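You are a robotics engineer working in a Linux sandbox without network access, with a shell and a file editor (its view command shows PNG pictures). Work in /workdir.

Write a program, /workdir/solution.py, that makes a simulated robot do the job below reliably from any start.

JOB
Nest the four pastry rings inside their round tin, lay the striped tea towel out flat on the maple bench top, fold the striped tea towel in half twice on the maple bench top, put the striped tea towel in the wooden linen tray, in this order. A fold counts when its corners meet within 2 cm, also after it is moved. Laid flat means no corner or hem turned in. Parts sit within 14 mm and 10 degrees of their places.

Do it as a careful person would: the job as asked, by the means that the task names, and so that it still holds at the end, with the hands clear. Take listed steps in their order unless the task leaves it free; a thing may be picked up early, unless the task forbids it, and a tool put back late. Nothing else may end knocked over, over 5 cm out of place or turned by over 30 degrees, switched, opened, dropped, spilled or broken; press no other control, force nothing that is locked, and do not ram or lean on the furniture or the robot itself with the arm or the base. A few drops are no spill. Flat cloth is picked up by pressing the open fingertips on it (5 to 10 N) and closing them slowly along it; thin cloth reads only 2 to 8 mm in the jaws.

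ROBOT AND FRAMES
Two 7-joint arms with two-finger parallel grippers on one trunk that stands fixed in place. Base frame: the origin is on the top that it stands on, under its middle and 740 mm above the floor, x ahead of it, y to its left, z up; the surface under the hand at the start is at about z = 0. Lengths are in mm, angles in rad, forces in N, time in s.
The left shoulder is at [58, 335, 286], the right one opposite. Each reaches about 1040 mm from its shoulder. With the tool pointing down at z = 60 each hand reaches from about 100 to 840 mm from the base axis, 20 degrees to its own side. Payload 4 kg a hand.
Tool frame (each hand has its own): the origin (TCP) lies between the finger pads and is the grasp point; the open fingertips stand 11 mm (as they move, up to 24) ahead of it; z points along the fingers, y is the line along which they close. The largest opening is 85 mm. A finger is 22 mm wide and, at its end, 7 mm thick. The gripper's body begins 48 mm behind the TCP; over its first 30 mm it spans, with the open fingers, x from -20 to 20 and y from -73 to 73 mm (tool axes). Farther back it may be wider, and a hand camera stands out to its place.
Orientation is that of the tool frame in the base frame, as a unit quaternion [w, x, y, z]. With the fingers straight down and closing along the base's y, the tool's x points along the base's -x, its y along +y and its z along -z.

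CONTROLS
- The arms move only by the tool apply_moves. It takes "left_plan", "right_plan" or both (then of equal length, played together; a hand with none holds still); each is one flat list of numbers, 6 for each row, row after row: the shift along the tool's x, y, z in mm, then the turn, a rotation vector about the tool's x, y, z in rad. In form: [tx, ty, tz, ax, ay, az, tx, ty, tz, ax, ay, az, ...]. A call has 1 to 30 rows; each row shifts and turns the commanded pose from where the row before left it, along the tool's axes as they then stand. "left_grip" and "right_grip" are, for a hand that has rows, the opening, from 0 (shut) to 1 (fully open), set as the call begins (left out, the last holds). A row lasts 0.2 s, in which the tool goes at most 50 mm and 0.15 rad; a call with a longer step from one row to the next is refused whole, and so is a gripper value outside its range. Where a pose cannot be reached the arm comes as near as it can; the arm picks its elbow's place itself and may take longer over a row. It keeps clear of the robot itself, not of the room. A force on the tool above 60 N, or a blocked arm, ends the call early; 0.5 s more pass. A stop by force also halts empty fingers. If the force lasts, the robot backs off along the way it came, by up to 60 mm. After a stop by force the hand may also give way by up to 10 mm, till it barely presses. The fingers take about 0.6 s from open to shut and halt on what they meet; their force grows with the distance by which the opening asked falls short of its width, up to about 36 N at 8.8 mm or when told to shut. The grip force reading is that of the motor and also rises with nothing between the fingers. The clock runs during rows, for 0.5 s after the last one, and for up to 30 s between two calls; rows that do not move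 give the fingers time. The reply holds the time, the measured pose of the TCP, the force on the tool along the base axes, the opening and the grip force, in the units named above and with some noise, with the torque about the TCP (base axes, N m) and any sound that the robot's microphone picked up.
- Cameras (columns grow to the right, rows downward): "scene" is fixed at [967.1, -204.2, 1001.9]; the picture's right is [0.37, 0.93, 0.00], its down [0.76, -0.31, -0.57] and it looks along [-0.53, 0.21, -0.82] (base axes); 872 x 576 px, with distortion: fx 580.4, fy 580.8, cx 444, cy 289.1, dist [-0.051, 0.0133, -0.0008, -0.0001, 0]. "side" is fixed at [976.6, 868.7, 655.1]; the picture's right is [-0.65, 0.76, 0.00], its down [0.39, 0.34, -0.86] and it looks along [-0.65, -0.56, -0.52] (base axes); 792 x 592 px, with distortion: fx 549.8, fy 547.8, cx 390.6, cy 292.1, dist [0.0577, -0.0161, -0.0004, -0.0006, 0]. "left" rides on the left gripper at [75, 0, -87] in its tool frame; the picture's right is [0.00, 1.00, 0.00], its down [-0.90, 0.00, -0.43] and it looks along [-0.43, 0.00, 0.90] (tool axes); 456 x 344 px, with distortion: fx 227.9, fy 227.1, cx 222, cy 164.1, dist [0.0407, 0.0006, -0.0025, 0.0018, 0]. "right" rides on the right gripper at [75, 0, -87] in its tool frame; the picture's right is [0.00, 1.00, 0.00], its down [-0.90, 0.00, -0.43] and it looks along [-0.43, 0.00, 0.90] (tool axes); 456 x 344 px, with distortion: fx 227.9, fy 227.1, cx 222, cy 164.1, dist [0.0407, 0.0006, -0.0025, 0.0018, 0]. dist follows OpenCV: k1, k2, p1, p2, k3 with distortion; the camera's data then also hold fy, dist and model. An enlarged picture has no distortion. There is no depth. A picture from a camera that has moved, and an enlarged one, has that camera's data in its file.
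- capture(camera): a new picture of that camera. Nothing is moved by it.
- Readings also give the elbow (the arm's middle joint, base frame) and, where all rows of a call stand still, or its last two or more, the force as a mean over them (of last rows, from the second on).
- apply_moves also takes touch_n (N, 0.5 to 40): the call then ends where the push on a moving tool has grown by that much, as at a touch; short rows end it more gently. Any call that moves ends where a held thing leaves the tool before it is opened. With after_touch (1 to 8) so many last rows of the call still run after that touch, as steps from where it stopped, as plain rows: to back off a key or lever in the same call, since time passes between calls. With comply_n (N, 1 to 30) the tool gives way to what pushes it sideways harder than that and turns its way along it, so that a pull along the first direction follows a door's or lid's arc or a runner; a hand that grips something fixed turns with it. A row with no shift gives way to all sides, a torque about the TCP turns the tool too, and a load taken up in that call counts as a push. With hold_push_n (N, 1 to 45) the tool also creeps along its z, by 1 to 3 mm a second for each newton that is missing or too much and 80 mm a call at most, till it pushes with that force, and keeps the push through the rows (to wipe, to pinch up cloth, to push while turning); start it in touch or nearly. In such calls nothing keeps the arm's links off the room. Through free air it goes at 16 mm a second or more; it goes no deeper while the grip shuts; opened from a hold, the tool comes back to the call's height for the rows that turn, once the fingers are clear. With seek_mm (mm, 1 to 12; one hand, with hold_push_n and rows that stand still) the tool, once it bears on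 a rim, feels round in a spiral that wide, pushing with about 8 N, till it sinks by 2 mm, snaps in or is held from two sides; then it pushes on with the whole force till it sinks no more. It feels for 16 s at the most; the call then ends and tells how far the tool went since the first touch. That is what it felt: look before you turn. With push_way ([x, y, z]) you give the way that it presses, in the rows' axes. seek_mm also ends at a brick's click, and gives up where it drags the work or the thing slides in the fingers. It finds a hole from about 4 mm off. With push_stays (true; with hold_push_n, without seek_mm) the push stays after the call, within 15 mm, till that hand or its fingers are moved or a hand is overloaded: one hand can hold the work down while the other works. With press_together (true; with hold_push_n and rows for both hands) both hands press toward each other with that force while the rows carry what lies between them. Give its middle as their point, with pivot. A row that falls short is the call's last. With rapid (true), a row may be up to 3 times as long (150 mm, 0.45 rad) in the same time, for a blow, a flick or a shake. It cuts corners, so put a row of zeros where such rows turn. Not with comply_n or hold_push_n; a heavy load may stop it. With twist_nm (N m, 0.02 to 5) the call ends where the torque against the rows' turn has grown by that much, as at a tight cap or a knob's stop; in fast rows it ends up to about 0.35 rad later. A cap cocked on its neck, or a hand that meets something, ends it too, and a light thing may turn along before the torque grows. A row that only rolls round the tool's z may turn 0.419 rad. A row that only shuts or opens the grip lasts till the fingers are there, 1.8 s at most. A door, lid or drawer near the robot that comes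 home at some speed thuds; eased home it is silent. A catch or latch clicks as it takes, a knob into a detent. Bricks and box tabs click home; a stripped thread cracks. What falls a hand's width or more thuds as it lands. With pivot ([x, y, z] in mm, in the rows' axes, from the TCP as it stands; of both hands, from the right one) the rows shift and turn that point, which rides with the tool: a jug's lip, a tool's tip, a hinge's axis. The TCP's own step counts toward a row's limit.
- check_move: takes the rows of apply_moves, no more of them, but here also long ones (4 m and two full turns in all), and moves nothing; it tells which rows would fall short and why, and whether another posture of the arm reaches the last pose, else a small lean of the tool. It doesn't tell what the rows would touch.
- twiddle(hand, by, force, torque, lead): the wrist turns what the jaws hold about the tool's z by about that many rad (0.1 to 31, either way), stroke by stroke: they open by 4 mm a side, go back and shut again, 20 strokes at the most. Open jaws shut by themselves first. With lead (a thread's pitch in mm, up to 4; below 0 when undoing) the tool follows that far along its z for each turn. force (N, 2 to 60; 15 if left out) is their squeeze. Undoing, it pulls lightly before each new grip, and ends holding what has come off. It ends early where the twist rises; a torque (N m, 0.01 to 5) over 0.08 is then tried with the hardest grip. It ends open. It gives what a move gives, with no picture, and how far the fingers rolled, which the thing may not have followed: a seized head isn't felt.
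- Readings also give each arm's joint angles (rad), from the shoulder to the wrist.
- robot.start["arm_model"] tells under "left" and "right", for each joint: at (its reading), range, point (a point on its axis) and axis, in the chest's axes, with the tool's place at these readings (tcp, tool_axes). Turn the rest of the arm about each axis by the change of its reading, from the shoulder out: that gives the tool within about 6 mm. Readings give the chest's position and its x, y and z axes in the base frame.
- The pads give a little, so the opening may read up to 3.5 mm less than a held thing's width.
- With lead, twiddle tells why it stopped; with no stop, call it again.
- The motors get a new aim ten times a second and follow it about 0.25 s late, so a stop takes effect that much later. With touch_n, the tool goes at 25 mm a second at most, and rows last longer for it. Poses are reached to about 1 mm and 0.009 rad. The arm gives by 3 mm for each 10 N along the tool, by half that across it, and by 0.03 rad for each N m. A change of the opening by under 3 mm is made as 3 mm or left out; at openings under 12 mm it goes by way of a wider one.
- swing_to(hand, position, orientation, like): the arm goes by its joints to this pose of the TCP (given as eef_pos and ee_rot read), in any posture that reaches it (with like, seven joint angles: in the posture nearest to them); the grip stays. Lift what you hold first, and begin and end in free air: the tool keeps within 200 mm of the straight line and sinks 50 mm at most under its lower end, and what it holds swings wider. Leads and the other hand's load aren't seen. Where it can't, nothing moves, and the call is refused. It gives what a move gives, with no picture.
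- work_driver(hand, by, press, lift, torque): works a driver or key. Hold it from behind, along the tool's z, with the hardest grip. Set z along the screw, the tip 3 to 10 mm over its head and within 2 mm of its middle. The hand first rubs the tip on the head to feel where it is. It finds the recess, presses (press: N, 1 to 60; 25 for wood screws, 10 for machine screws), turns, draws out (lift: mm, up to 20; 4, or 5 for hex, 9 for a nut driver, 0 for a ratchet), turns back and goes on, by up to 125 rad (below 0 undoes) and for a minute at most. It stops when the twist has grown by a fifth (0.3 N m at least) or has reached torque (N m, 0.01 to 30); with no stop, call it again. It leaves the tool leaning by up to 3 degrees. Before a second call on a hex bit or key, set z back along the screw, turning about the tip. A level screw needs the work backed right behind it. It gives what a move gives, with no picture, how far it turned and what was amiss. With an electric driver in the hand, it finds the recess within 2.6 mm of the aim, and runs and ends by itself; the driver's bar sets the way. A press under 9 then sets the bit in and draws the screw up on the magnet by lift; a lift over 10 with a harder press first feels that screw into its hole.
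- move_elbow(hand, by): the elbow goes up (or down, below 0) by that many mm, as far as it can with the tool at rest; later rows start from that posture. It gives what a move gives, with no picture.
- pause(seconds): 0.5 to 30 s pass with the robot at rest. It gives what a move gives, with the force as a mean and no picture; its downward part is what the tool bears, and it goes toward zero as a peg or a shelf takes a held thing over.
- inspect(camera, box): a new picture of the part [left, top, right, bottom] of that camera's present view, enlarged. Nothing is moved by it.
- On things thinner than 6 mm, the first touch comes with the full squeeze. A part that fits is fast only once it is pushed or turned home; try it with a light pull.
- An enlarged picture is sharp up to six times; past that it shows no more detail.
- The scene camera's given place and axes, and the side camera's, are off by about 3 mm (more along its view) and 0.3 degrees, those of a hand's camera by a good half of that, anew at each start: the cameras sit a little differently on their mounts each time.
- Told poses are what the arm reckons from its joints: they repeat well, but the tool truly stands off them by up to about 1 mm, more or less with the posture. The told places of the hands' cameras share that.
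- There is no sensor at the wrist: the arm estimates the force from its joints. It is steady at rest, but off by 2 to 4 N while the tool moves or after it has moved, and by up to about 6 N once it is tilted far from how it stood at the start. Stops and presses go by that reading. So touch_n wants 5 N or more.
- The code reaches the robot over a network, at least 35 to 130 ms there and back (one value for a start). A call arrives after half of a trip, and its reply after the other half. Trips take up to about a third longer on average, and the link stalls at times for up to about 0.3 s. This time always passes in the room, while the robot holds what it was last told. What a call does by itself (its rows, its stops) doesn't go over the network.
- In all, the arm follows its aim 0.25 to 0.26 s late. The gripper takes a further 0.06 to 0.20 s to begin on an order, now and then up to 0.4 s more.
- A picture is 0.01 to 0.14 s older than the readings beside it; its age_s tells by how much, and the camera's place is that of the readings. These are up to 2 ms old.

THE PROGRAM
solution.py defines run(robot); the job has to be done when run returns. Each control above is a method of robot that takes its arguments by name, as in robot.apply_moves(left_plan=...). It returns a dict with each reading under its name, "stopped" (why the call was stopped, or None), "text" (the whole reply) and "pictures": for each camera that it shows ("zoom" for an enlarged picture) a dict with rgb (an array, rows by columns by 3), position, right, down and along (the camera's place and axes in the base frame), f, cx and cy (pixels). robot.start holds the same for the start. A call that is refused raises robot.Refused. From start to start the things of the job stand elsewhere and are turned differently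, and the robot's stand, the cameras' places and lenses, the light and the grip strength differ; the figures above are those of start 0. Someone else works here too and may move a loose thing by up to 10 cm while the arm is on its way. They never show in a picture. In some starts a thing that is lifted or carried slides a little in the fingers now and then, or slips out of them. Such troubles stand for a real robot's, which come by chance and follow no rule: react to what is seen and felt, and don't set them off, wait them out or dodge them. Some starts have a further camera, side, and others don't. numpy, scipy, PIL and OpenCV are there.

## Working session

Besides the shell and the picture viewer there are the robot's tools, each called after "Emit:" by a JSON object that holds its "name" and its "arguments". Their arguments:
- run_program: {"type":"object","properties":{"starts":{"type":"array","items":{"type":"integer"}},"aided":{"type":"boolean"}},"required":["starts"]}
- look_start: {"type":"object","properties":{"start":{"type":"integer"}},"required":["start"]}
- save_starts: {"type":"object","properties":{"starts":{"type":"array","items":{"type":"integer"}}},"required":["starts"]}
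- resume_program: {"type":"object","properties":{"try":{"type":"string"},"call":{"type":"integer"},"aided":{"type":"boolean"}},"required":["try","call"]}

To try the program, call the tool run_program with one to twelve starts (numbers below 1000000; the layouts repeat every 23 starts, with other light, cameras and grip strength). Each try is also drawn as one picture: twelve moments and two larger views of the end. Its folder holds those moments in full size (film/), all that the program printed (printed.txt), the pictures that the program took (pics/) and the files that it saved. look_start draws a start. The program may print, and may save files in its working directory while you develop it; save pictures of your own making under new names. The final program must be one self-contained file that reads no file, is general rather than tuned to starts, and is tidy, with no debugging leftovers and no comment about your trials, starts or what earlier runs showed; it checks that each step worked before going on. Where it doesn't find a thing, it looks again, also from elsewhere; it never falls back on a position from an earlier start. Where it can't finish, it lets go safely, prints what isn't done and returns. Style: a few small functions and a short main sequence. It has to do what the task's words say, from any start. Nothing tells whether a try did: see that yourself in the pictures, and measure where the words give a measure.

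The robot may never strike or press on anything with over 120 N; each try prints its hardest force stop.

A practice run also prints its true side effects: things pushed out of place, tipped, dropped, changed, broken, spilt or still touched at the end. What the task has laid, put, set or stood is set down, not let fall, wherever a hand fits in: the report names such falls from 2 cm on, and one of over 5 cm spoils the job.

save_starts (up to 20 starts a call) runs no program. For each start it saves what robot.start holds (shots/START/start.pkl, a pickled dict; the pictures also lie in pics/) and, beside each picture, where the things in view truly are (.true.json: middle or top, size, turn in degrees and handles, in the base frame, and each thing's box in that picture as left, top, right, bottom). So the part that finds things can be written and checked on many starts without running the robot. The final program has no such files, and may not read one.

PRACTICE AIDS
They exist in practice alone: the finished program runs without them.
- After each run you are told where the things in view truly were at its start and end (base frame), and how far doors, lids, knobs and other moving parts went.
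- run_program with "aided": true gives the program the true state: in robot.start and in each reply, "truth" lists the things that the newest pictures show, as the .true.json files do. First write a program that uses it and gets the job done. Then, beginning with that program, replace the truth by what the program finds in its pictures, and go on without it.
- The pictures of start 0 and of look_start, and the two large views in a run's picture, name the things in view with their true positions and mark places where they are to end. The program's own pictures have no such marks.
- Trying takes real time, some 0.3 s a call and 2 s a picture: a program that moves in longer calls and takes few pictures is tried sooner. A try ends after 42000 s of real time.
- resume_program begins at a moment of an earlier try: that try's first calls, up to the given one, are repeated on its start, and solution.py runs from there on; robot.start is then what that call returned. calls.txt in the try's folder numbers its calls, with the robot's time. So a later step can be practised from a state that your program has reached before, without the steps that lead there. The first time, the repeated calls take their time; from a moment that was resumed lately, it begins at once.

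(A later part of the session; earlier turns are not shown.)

Emit:
{"name": "run_program", "arguments": {"starts": [0,7,15,14], "aided": true}}

```text
start 0: the program ran to its end; ended at 36 s after 33 calls; force stops 0; side effects: none; picture: runs/008_start0/film.png
truly, at the start (base frame, mm): shallow round tin middle [479.0, 573.0, 17.0], turned -174.0 degrees; red pastry ring middle [385.0, 536.0, 24.0], turned 173.0 degrees; yellow pastry ring middle [321.0, 442.0, 24.0], turned -51.0 degrees; green pastry ring middle [510.0, 436.0, 24.0], turned 55.0 degrees; blue pastry ring middle [417.0, 372.0, 21.0], turned 25.0 degrees; striped tea towel middle [318.0, 198.0, 26.0], its own corners [[311.0, 229.0, 1.0], [217.0, 121.0, 1.0], [327.0, 126.0, 35.0], [450.0, 309.0, 1.0]], 20% lying open; maple bench top top [182.0, 130.0, 0.0], turned 90.0 degrees; wooden linen tray top [341.0, -292.0, 6.0], turned 97.0 degrees; long drying board middle [372.0, 478.0, 5.0], turned 96.0 degrees; wooden linen tray middle [341.0, -292.0, 15.0], turned 97.0 degrees
truly, at the end (base frame, mm): shallow round tin middle [479.0, 573.0, 17.0], turned -174.0 degrees; red pastry ring middle [385.0, 536.0, 24.0], turned 173.0 degrees; yellow pastry ring middle [321.0, 442.0, 24.0], turned -51.0 degrees; green pastry ring middle [510.0, 436.0, 24.0], turned 55.0 degrees; blue pastry ring middle [417.0, 372.0, 21.0], turned 25.0 degrees; striped tea towel middle [318.0, 198.0, 26.0], its own corners [[311.0, 229.0, 1.0], [217.0, 121.0, 1.0], [327.0, 126.0, 35.0], [450.0, 309.0, 1.0]], 20% lying open; maple bench top top [182.0, 130.0, 0.0], turned 90.0 degrees; wooden linen tray top [341.0, -292.0, 6.0], turned 97.0 degrees; long drying board middle [372.0,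 478.0, 5.0], turned 96.0 degrees
Trying again: the left hand did not get to its goal
Trying again: the left hand did not get to its goal
Trying again: the left hand did not get to its goal
Trying again: the left hand did not get to its goal
Trying again: the left hand did not get to its goal
Trying again: the left hand did not get to its goal
Trying again: the left hand did not get to its goal
Trying again: the left hand did not get to its goal
Trying again: the left hand did not get to its goal
Trying again: the left hand did not get to its goal
Trying again: the left hand did not get to its goal
Trying again: the left hand did not get to its goal
Trying again: the left hand did not get to its goal
Trying again: the left hand did not get to its goal
Trying again: the left hand did not get to its goal
Trying again: the left hand did not get to its goal
Traceback (most recent call last):
  File "solution.py", line 891, in run
    try: _run(_Spy(robot))
         ~~~~^^^^^^^^^^^^^
  File "solution.py", line 834, in run
    nest_rings(bot)
    ~~~~~~~~~~^^^^^
  File "solution.py", line 820, in nest_rings
    raise Trouble("the rings would not all go into the tin")
<run_path>.Trouble: the rings would not all go into the tin

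start 7: the program ran to its end; ended at 33 s after 33 calls; force stops 0; side effects: none; picture: runs/008_start7/film.png
truly, at the start (base frame, mm): shallow round tin middle [503.0, 343.0, 17.0], turned 96.0 degrees; red pastry ring middle [461.0, 523.0, 15.0], turned -1.0 degrees; yellow pastry ring middle [435.0, 196.0, 14.0], turned -126.0 degrees; green pastry ring middle [376.0, 483.0, 24.0], turned -85.0 degrees; blue pastry ring middle [379.0, 396.0, 24.0], turned -111.0 degrees; striped tea towel middle [338.0, -10.0, 24.0], its own corners [[323.0, 20.0, 1.0], [244.0, -87.0, 1.0], [351.0, -76.0, 23.0], [467.0, 91.0, 1.0]], 19% lying open; maple bench top top [182.0, 30.0, 0.0], turned 90.0 degrees; wooden linen tray top [329.0, -374.0, 6.0], turned 71.0 degrees; long drying board middle [402.0, 400.0, 5.0], turned 90.0 degrees
truly, at the end (base frame, mm): shallow round tin middle [503.0, 343.0, 17.0], turned 96.0 degrees; red pastry ring middle [461.0, 523.0, 15.0], turned -1.0 degrees; yellow pastry ring middle [435.0, 196.0, 14.0], turned -126.0 degrees; green pastry ring middle [376.0, 483.0, 24.0], turned -85.0 degrees; blue pastry ring middle [379.0, 396.0, 24.0], turned -111.0 degrees; striped tea towel middle [338.0, -10.0, 24.0], its own corners [[323.0, 20.0, 1.0], [244.0, -87.0, 1.0], [351.0, -76.0, 23.0], [467.0, 91.0, 1.0]], 19% lying open; maple bench top top [182.0, 30.0, 0.0], turned 90.0 degrees; wooden linen tray top [329.0, -374.0, 6.0], turned 71.0 degrees; long drying board middle [402.0, 400.0, 5.0], turned 90.0 degrees
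Trying again: the left hand did not get to its goal
Trying again: the left hand did not get to its goal
Trying again: the left hand did not get to its goal
Trying again: the left hand did not get to its goal
Trying again: the left hand did not get to its goal
Trying again: the left hand did not get to its goal
Trying again: the left hand did not get to its goal
Trying again: the left hand did not get to its goal
Trying again: the left hand did not get to its goal
Trying again: the left hand did not get to its goal
Trying again: the left hand did not get to its goal
Trying again: the left hand did not get to its goal
Trying again: the left hand did not get to its goal
Trying again: the left hand did not get to its goal
Trying again: the left hand did not get to its goal
Trying again: the left hand did not get to its goal
Traceback (most recent call last):
  File "solution.py", line 891, in run
    try: _run(_Spy(robot))
         ~~~~^^^^^^^^^^^^^
  File "solution.py", line 834, in run
    nest_rings(bot)
    ~~~~~~~~~~^^^^^
  File "solution.py", line 820, in nest_rings
    raise Trouble("the rings would not all go into the tin")
<run_path>.Trouble: the rings would not all go into the tin

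start 15: the program ran to its end; ended at 33 s after 33 calls; force stops 0; side effects: none; picture: runs/008_start15/film.png
truly, at the start (base frame, mm): shallow round tin middle [525.0, 498.0, 16.0], turned 116.0 degrees; red pastry ring middle [397.0, 450.0, 24.0], turned -90.0 degrees; yellow pastry ring middle [332.0, 372.0, 24.0], turned 5.0 degrees; green pastry ring middle [312.0, 448.0, 24.0], turned -90.0 degrees; blue pastry ring middle [338.0, 232.0, 14.0], turned 8.0 degrees; striped tea towel middle [360.0, 0.0, 21.0], its own corners [[359.0, 38.0, 1.0], [265.0, -87.0, 1.0], [388.0, -59.0, 20.0], [489.0, 133.0, 2.0]], 21% lying open; maple bench top top [182.0, 30.0, 0.0], turned 90.0 degrees; wooden linen tray top [348.0, -394.0, 6.0], turned 86.0 degrees; long drying board middle [402.0, 400.0, 5.0], turned 90.0 degrees
truly, at the end (base frame, mm): shallow round tin middle [525.0, 498.0, 16.0], turned 116.0 degrees; red pastry ring middle [397.0, 450.0, 24.0], turned -90.0 degrees; yellow pastry ring middle [332.0, 372.0, 24.0], turned 5.0 degrees; green pastry ring middle [312.0, 448.0, 24.0], turned -90.0 degrees; blue pastry ring middle [338.0, 232.0, 14.0], turned 8.0 degrees; striped tea towel middle [360.0, 0.0, 21.0], its own corners [[359.0, 38.0, 1.0], [265.0, -87.0, 1.0], [388.0, -59.0, 20.0], [489.0, 133.0, 2.0]], 21% lying open; maple bench top top [182.0, 30.0, 0.0], turned 90.0 degrees; wooden linen tray top [348.0, -394.0, 6.0], turned 86.0 degrees; long drying board middle [402.0, 400.0, 5.0], turned 90.0 degrees
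Trying again: the left hand did not get to its goal
Trying again: the left hand did not get to its goal
Trying again: the left hand did not get to its goal
Trying again: the left hand did not get to its goal
Trying again: the left hand did not get to its goal
Trying again: the left hand did not get to its goal
Trying again: the left hand did not get to its goal
Trying again: the left hand did not get to its goal
Trying again: the left hand did not get to its goal
Trying again: the left hand did not get to its goal
Trying again: the left hand did not get to its goal
Trying again: the left hand did not get to its goal
Trying again: the left hand did not get to its goal
Trying again: the left hand did not get to its goal
Trying again: the left hand did not get to its goal
Trying again: the left hand did not get to its goal
Traceback (most recent call last):
  File "solution.py", line 891, in run
    try: _run(_Spy(robot))
         ~~~~^^^^^^^^^^^^^
  File "solution.py", line 834, in run
    nest_rings(bot)
    ~~~~~~~~~~^^^^^
  File "solution.py", line 820, in nest_rings
    raise Trouble("the rings would not all go into the tin")
<run_path>.Trouble: the rings would not all go into the tin

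start 14: the program ran to its end; ended at 33 s after 33 calls; force stops 0; side effects: none; picture: runs/008_start14/film.png
truly, at the start (base frame, mm): shallow round tin middle [504.0, 477.0, 17.0], turned 77.0 degrees; red pastry ring middle [288.0, 527.0, 24.0], turned -24.0 degrees; yellow pastry ring middle [332.0, 460.0, 24.0], turned 54.0 degrees; green pastry ring middle [318.0, 597.0, 24.0], turned -27.0 degrees; blue pastry ring middle [343.0, 296.0, 14.0], turned -105.0 degrees; striped tea towel middle [347.0, 204.0, 21.0], its own corners [[351.0, 244.0, 1.0], [239.0, 131.0, 1.0], [353.0, 134.0, 20.0], [507.0, 300.0, 2.0]], 21% lying open; maple bench top top [182.0, 130.0, 0.0], turned 90.0 degrees; wooden linen tray top [381.0, -271.0, 6.0], turned 91.0 degrees; long drying board middle [388.0, 507.0, 5.0], turned 91.0 degrees; wooden linen tray middle [381.0, -271.0, 15.0], turned 91.0 degrees
truly, at the end (base frame, mm): shallow round tin middle [504.0, 477.0, 17.0], turned 77.0 degrees; red pastry ring middle [288.0, 527.0, 24.0], turned -24.0 degrees; yellow pastry ring middle [332.0, 460.0, 24.0], turned 54.0 degrees; green pastry ring middle [318.0, 597.0, 24.0], turned -27.0 degrees; blue pastry ring middle [343.0, 296.0, 14.0], turned -105.0 degrees; striped tea towel middle [347.0, 204.0, 21.0], its own corners [[351.0, 244.0, 1.0], [239.0, 131.0, 1.0], [353.0, 134.0, 20.0], [507.0, 300.0, 2.0]], 21% lying open; maple bench top top [182.0, 130.0, 0.0], turned 90.0 degrees; wooden linen tray top [381.0, -271.0, 6.0], turned 91.0 degrees; long drying board middle [388.0, 507.0, 5.0], turned 91.0 degrees
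Trying again: the left hand did not get to its goal
Trying again: the left hand did not get to its goal
Trying again: the left hand did not get to its goal
Trying again: the left hand did not get to its goal
Trying again: the left hand did not get to its goal
Trying again: the left hand did not get to its goal
Trying again: the left hand did not get to its goal
Trying again: the left hand did not get to its goal
Trying again: the left hand did not get to its goal
Trying again: the left hand did not get to its goal
Trying again: the left hand did not get to its goal
Trying again: the left hand did not get to its goal
Trying again: the left hand did not get to its goal
Trying again: the left hand did not get to its goal
Trying again: the left hand did not get to its goal
Trying again: the left hand did not get to its goal
Traceback (most recent call last):
  File "solution.py", line 891, in run
    try: _run(_Spy(robot))
         ~~~~^^^^^^^^^^^^^
  File "solution.py", line 834, in run
    nest_rings(bot)
    ~~~~~~~~~~^^^^^
  File "solution.py", line 820, in nest_rings
    raise Trouble("the rings would not all go into the tin")
<run_path>.Trouble: the rings would not all go into the tin
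```

```bash
cd /workdir; sed -i 's/^def print(\*a): log(.PRINT., \*a); builtins.print(\*a)/def print(*a): log("PRINT", *a)/' src/90_debug.py; head -12 runs/008_start0/log.txt | cut -c1-500; ls src
```

```text
[1|5]    mv r[282, -280, 461] F[0, 1, 1] w85.3/0.1 20
[1|5] > survey_rings  red
[2|10]    mv l[538, 480, 385] F[0, 0, -1] w85.3/0.1 24 left hand out of reach, approached as far as the arm can: row 19 (row 19: joint 6 at its end (1 is at the shoulder); short by 4.0 mm and 0.052 rad)
[2|10] !  survey_rings the left hand did not get to its goal
[2|10] PRINT Trying again: the left hand did not get to its goal
[2|10] > let_go 
[3|10]    mv l[538, 480, 385] F[0, 0, -1] w85.3/0.1 1
[3|10] > survey_rings  red
[4|11]    mv l[539, 478, 387] F[0, 0, 0] w85.3/0.1 6 left hand out of reach, approached as far as the arm can: row 1 (row 1: joint 6 at its end (1 is at the shoulder); short by 8.0 mm and 0.087 rad)
[4|11] !  survey_rings the left hand did not get to its goal
[4|11] PRINT Trying again: the left hand did not get to its goal
[4|11] > let_go 
10_head.py
20_vision.py
25_finders.py
30_robot.py
40_rings.py
80_main.py
90_debug.py
```

```bash
cd /workdir; ls; ls src dev runs | head -100; wc -l src/*; cat mk.sh
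```

```text
__pycache__
dev
mk.sh
pics
runs
shots
solution.py
src
start0
v
dev:
cam.py
e1.py
e2.py
e3.py
e4.py
lay.py
lib.py
mont.py
off.py
t1.py

runs:
003_start0
004_start8
005_start8
006_start11
006_start15
006_start21
006_start3
006_start7
006_start9
007_start0
007_start1
007_start11
007_start14
007_start15
007_start16
007_start18
007_start2
007_start22
007_start3
007_start5
007_start7
008_start0
008_start14
008_start15
008_start7

src:
10_head.py
20_vision.py
25_finders.py
30_robot.py
40_rings.py
80_main.py
90_debug.py
  104 src/10_head.py
  100 src/20_vision.py
  144 src/25_finders.py
  181 src/30_robot.py
  293 src/40_rings.py
   12 src/80_main.py
   59 src/90_debug.py
  893 total
#!/bin/bash
cd /workdir; if [ "$1" = final ]; then cat src/[1-8]*.py > solution.py; else cat src/[1-9]*.py $1 > solution.py; fi; python3 -m py_compile solution.py; date
```

```bash
cd /workdir; cat src/10_head.py src/20_vision.py src/25_finders.py
```

```text
"""Nest four pastry rings in their tin, then spread a tea towel, fold it twice and lay it in the tray.

Lengths are in mm and angles in rad, in the robot's base frame.
"""
from collections import namedtuple
from itertools import product

import cv2
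import numpy as np
from scipy import ndimage
from scipy.optimize import least_squares
from scipy.spatial import cKDTree
from scipy.spatial.transform import Rotation

RINGS = {"red": 30, "yellow": 40, "green": 50, "blue": 60}  # diameters, in the order of nesting
RING_HEIGHT = 28
TIN_DIAMETER, TIN_HEIGHT, TIN_FLOOR = 72, 14, 2.5
BOARD_SIZE, BOARD_HEIGHT = (270, 190), 10
TRAY_SIZE, TRAY_HEIGHT, TRAY_FLOOR = (320, 260), 30, 6
TOWEL_LONG, TOWEL_SHORT = 450, 300
BENCH_FRONT = 577
HANDS = ("left", "right")
UP = np.array([0.0, 0.0, 1.0])

Pose = namedtuple("Pose", "at axes")
Round = namedtuple("Round", "at axis")  # a ring's middle, or the middle of the tin's rim
Rect = namedtuple("Rect", "at angle size")  # size[0] lies along the angle


class Trouble(Exception):
    """A step did not go as it should."""


# ---------------------------------------------------------------- geometry

def norm(v):
    return np.linalg.norm(v, axis=-1)


def unit(v):
    return np.asarray(v, float) / max(norm(v), 1e-9)


def heading(angle):
    return np.array([np.cos(angle), np.sin(angle)])


def bearing(v):
    return np.arctan2(v[1], v[0])


def across(v):
    return np.array([-v[1], v[0]])


def at_height(xy, z):
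    xy = np.asarray(xy, float)[..., :2]
    return np.concatenate([xy, np.full(xy.shape[:-1] + (1,), float(z))], -1)


def turned(vector):
    return Rotation.from_rotvec(vector).as_matrix()


def turn_onto(a, b):
    """The smallest rotation that takes direction a to direction b."""
    normal = np.cross(a, b)
    return turned(unit(normal) * np.arctan2(norm(normal), a @ b))


def tilt(axis):
    return np.arccos(min(abs(axis[2]), 1.0))


def downward(yaw=0.0, pitch=0.0):
    """Tool axes with the fingers down; at yaw 0 they close along y, with the camera toward the robot."""
    return turned(UP * yaw) @ np.diag([-1.0, 1.0, -1.0]) @ turned([0, pitch, 0])


def circle(centre, axis, radius, count=60):
    angles = np.arange(count) * 2 * np.pi / count
    return centre + radius * at_height(heading(angles).T, 0) @ turn_onto(UP, axis).T


def rect_axes(rect):
    return np.array([heading(rect.angle), across(heading(rect.angle))])


def rect_corners(rect):
    signs = np.array([[1, 1], [-1, 1], [-1, -1], [1, -1]])
    return rect.at + (signs * rect.size / 2) @ rect_axes(rect)


def rect_outline(rect, count=30):
    corners = rect_corners(rect)
    return np.linspace(corners, np.roll(corners, -1, 0), count, endpoint=False).reshape(-1, 2)


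def outside_by(rect, points):
    """How far points lie outside a rectangle; below 0 inside it."""
    beyond = np.abs((np.asarray(points)[..., :2] - rect.at) @ rect_axes(rect).T) - np.array(rect.size) / 2
    return norm(np.maximum(beyond, 0)) + np.minimum(beyond.max(-1), 0)


# ---------------------------------------------------------------- pictures

def project(picture, points):
    rays = np.asarray(points, float) - picture["position"]
    depth = np.maximum(rays @ picture["along"], 1.0)
    x, y = rays @ picture["right"] / depth, rays @ picture["down"] / depth
    if "dist" in picture:
        k1, k2, p1, p2, k3 = picture["dist"]
        r = np.minimum(x * x + y * y, 2.0)
        gain = 1 + r * (k1 + r * (k2 + r * k3))
        x, y = x * gain + 2 * p1 * x * y + p2 * (r + 2 * x * x), y * gain + p1 * (r + 2 * y * y) + 2 * p2 * x * y
    return np.stack([picture["cx"] + picture["f"] * x, picture["cy"] + picture.get("fy", picture["f"]) * y], -1)


def sample(image, pixels, beyond=0.0):
    return ndimage.map_coordinates(image.astype(np.float32, copy=False), [pixels[..., 1], pixels[..., 0]],
                                   output=float, order=1, cval=beyond)


def disc(radius):
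    size = 2 * int(round(radius)) + 1
    return cv2.getStructuringElement(cv2.MORPH_ELLIPSE, (size, size))


def morph(mask, operation, radius):
    return cv2.morphologyEx(mask.astype(np.uint8), operation, disc(radius)) > 0


def largest(mask):
    labels, count = ndimage.label(mask)
    return labels == 1 + np.argmax(np.bincount(labels.ravel())[1:]) if count else mask


def edge_distance(mask):
    """Signed distance in pixels from a mask's edge; below 0 inside it."""
    out, inside = (cv2.distanceTransform(m.astype(np.uint8), cv2.DIST_L2, 5) for m in (~mask, mask))
    return np.where(mask, 0.5 - inside, out - 0.5).clip(-1e3, 1e3)


def tints(rgb, wood):
    """Brightness, red against green and green against blue, as logarithms relative to the bench's wood."""
    logs = np.log(cv2.GaussianBlur(rgb.astype(np.float32), (0, 0), 0.8) / wood + 0.04)
    return logs.mean(-1), logs[..., 0] - logs[..., 1], logs[..., 1] - logs[..., 2]


def colours(rgb, wood):
    _, red, yellow = tints(rgb, wood)
    masks = {"red": red > 0.35,
             "yellow": (yellow > 0.45) & (np.abs(red) < 0.25),
             "green": (red < -0.22) & (yellow > -0.06),
             "blue": yellow < -0.5}
    painted = np.any(list(masks.values()), 0)
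    masks["grey"] = (red + yellow < -0.28) & ~painted
    masks["thing"] = masks["grey"] | painted
    return masks


class Plan:
    """What pictures show of a level plane, seen from straight above: rows run along x, columns along y."""

    def __init__(self, pictures, low, high, z=0.0, step=2.0):
        self.low, self.step = np.array(low, float), step
        self.points = np.stack(np.meshgrid(*(np.arange(a, b, step) for a, b in zip(low, high)), indexing="ij"), -1)
        self.rgb = np.ones(self.points.shape[:2] + (3,), np.float32)
        self.seen = np.zeros(self.points.shape[:2], bool)
        for picture in pictures:
            pixels = project(picture, at_height(self.points, z)).astype(np.float32)
            fresh = (sample(picture["clear"], pixels) > 0.99) & ~self.seen
            rgb = cv2.remap(picture["rgb"], pixels, None, cv2.INTER_LINEAR) / picture["wood"]
            self.rgb[fresh] = rgb[fresh]
            self.seen |= fresh
        self.masks = colours(self.rgb, 1.0)

    def read(self, image, points, beyond=0.0):
        return sample(image, (np.asarray(points)[..., :2] - self.low)[..., ::-1] / self.step, beyond)

    def peak(self, score):
        return self.points[np.unravel_index(np.argmax(score), score.shape)]

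    def morph(self, mask, operation, radius):
        return morph(mask, operation, radius / self.step)


def fit_rect(plan, feature, size, near, far):
    """The rectangle along whose outline the feature falls most from `near` inside to `far` outside."""
    def bands(at, angle):
        return [rect_outline(Rect(at, angle, np.add(size, 2 * grow)), 80) for grow in (-near, far)]

    reach = int(norm(size) / 2 / plan.step) + 10
    found = []
    for angle in np.radians(np.arange(-90, 90, 2)):
        kernel = np.zeros((2 * reach + 1,) * 2, np.float32)
        for band, sign in zip(bands(np.zeros(2), angle), (1, -1)):
            np.add.at(kernel, tuple(np.round(band / plan.step + reach).astype(int).T), sign / len(band))
        score = cv2.filter2D(feature, -1, kernel, borderType=cv2.BORDER_CONSTANT)
        found.append((score.max(), angle, plan.peak(score)))
    score, angle, at = max(found, key=lambda f: f[0])
    return Rect(at, angle, size), score


def find_wooden(plan, tint, size, contrast):
    """A wooden rectangle on the bench, told from it by a tint that is higher by about `contrast`."""
    wood = plan.seen & ~plan.morph(plan.masks["thing"], cv2.MORPH_DILATE, 4) & (plan.points[..., 0] < BENCH_FRONT)
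    feature = np.where(wood, np.clip(tint / contrast, -0.5, 1.5) - 0.5, 0).astype(np.float32)
    rect, score = fit_rect(plan, feature, size, 4, 5)
    return rect if score > 0.3 else None


def find_board(pictures):
    plan = Plan(pictures, (120, 100), (620, 800), BOARD_HEIGHT)
    _, red, yellow = tints(plan.rgb, 1.0)
    return find_wooden(plan, red + yellow, BOARD_SIZE, 0.12)


def find_tray(pictures):
    plan = Plan(pictures, (40, -620), (620, 160), TRAY_HEIGHT)
    return find_wooden(plan, tints(plan.rgb, 1.0)[1], TRAY_SIZE, 0.1)


def find_tin(plan):
    """The middle of the one round patch of the tin's size that has grey in it and wood around it."""
    def share(mask, inner, outer):
        span = np.arange(-outer, outer + 1, plan.step)
        radius = np.hypot(*np.meshgrid(span, span))
        kernel = ((radius >= inner) & (radius <= outer)).astype(np.float32)
        return cv2.filter2D(mask.astype(np.float32), -1, kernel / kernel.sum(), borderType=cv2.BORDER_CONSTANT)

    thing, grey = plan.masks["thing"], plan.masks["grey"]
    score = (share(thing, 0, 34) + np.minimum(share(grey, 0, 36), 0.2) - share(grey, 42, 50)
             - 0.3 * share(thing, 38, 46))
    return plan.peak(score) if score.max() > 0.75 else None


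def towel_mask(plan, tin=None):
    """The largest patch of white and blue on the bench."""
    cloth = (plan.masks["grey"] | plan.masks["blue"]) & plan.seen
    if tin is not None:
        cloth &= norm(plan.points - tin[:2]) > TIN_DIAMETER / 2 + 10
    labels, count = ndimage.label(plan.morph(cloth, cv2.MORPH_OPEN, 4))
    if not count:
        return np.zeros_like(cloth)
    blue, white = (ndimage.sum(plan.masks[c], labels, range(1, count + 1)) for c in ("blue", "grey"))
    body = labels == 1 + np.argmax(np.minimum(3 * blue, white))
    return ndimage.binary_fill_holes(cloth & plan.morph(body, cv2.MORPH_DILATE, 6))


def find_ring(plan, colour, towel):
    """The rough middle of a ring; the towel's stripes don't count as the blue one."""
    mask = plan.masks[colour] & plan.seen & (plan.points[..., 0] < BENCH_FRONT + 20)
    if colour == "blue":
        white = plan.morph(plan.masks["grey"] & towel, cv2.MORPH_OPEN, 4)
        mask &= ~plan.morph(white, cv2.MORPH_DILATE, 14)
    radius = RINGS[colour] / 2
    amount = cv2.filter2D(mask.astype(np.float32), -1, disc((radius + 8) / plan.step).astype(np.float32))
    if amount.max() * plan.step ** 2 < 5 * radius:
        return None
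    near = plan.points[mask & (norm(plan.points - plan.peak(amount)) < radius + 14)]
    return np.array(cv2.minEnclosingCircle(near.astype(np.float32))[0])


def hull_mask(shape, pixels):
    mask = np.zeros(shape, np.uint8)
    if len(pixels) > 2:
        cv2.fillConvexPoly(mask, cv2.convexHull(np.round(np.clip(pixels, -3e3, 3e3) * 16).astype(np.int32)), 1, shift=4)
    return mask > 0


def ring_edges(picture, ring, diameter):
    """The points of a ring that bound its silhouette in a picture: those outside, and those around the hole."""
    camera = picture["position"]
    axis = ring.axis if ring.axis @ (camera - ring.at) > 0 else -ring.axis
    ends = [ring.at + side * axis * RING_HEIGHT / 2 for side in (1, -1)]
    near, far = (circle(end, axis, diameter / 2 - 0.7) for end in ends)
    facing = np.sum((near - ends[0]) * (camera - near), -1) > 0
    sides = [np.linspace(near[i], far[i], 8) for i in np.flatnonzero(facing != np.roll(facing, 1))]
    hole, bore = [], diameter / 2 - 2.3
    for end, other in (ends, ends[::-1]):
        rim = circle(end, axis, bore)
        through = camera + (rim - camera) * (((other - camera) @ axis) / ((rim - camera) @ axis + 1e-9))[:, None]
        hole.append(rim[norm(through - other) < bore])
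    return np.concatenate([near[~facing], far[facing]] + sides), np.concatenate(hole)


def tin_edges(picture, tin, diameter):
    return circle(tin.at, tin.axis, diameter / 2 - 1.0, 90), np.zeros((0, 3))


def edge_fields(picture, mask, edges, margin):
    """For outer and inner edge points: those in view, and each pixel's distance in mm from that edge of the mask."""
    scale = norm(edges[0].mean(0) - picture["position"]) / picture["f"]
    mask = mask & (edge_distance(hull_mask(mask.shape, project(picture, edges[0]))) * scale < margin)
    body = hull_mask(mask.shape, np.argwhere(mask)[:, ::-1])
    hole = largest(morph(body & ~mask, cv2.MORPH_OPEN, 1.5 / scale))
    return [(picture, points[sample(picture["clear"], project(picture, points)) > 0.99], edge_distance(part) * scale)
            for points, part in zip(edges, (body, hole)) if part.any()]


def overlap(picture, mask, edges):
    """How well a silhouette and the mask around it agree, from 0 to 1."""
    body, hole = (hull_mask(mask.shape, project(picture, points)) for points in edges)
    judged = (picture["clear"] > 0.99) & morph(body, cv2.MORPH_DILATE, 10)
    drawn, mask = body & ~hole & judged, mask & judged
    return np.sum(drawn & mask) / max(np.sum(drawn | mask), 1)


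def fit_round(views, found, edges_of, diameter):
    """Shift and lean a round thing until its edges lie on those of the masks; also gives how well they agree."""
    for margin, softness in ((16, 5.0), (10, 2.0), (4, 0.7), (3, 0.7)):
        start, sides = found, turn_onto(UP, found.axis)[:, :2] / 20
        fields = [field for picture, mask in views
                  for field in edge_fields(picture, mask, edges_of(picture, start, diameter), margin)]

        def misses(change):
            turn = turned(sides @ change[3:])
            gaps = [sample(field, project(picture, start.at + change[:3] + (points - start.at) @ turn.T), 20.0)
                    for picture, points, field in fields]
            return np.concatenate(gaps + [change * softness * [0.05, 0.05, 0.1, 0.1, 0.1]])

        change = least_squares(misses, np.zeros(5), loss="cauchy", f_scale=softness, max_nfev=20).x
        found = Round(start.at + change[:3], turned(sides @ change[3:]) @ start.axis)
    agreement = min(overlap(picture, mask, edges_of(picture, found, diameter)) for picture, mask in views)
    return Round(found.at, found.axis if found.axis[2] >= 0 else -found.axis), agreement


def fit_ring(pictures, colour, guesses):
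    views = [(picture, colours(picture["rgb"], picture["wood"])[colour]) for picture in pictures]
    fits = [fit_round(views, guess, ring_edges, RINGS[colour]) for guess in guesses]
    ring, agreement = max(fits, key=lambda fit: fit[1])
    return ring if agreement > 0.55 else None


def fit_tin(pictures, guess):
    things = [morph(colours(picture["rgb"], picture["wood"])["thing"], cv2.MORPH_CLOSE, 2) for picture in pictures]
    views = [(picture, ndimage.binary_fill_holes(thing)) for picture, thing in zip(pictures, things)]
    tin, agreement = fit_round(views, guess, tin_edges, TIN_DIAMETER)
    return tin if agreement > 0.85 else None


def ring_guesses(xy):
    """A ring standing or lying at about this place."""
    axes = [UP] + [at_height(heading(a), 0) for a in np.arange(4) * np.pi / 4]
    return [Round(at_height(xy, 20), axis) for axis in axes]
```

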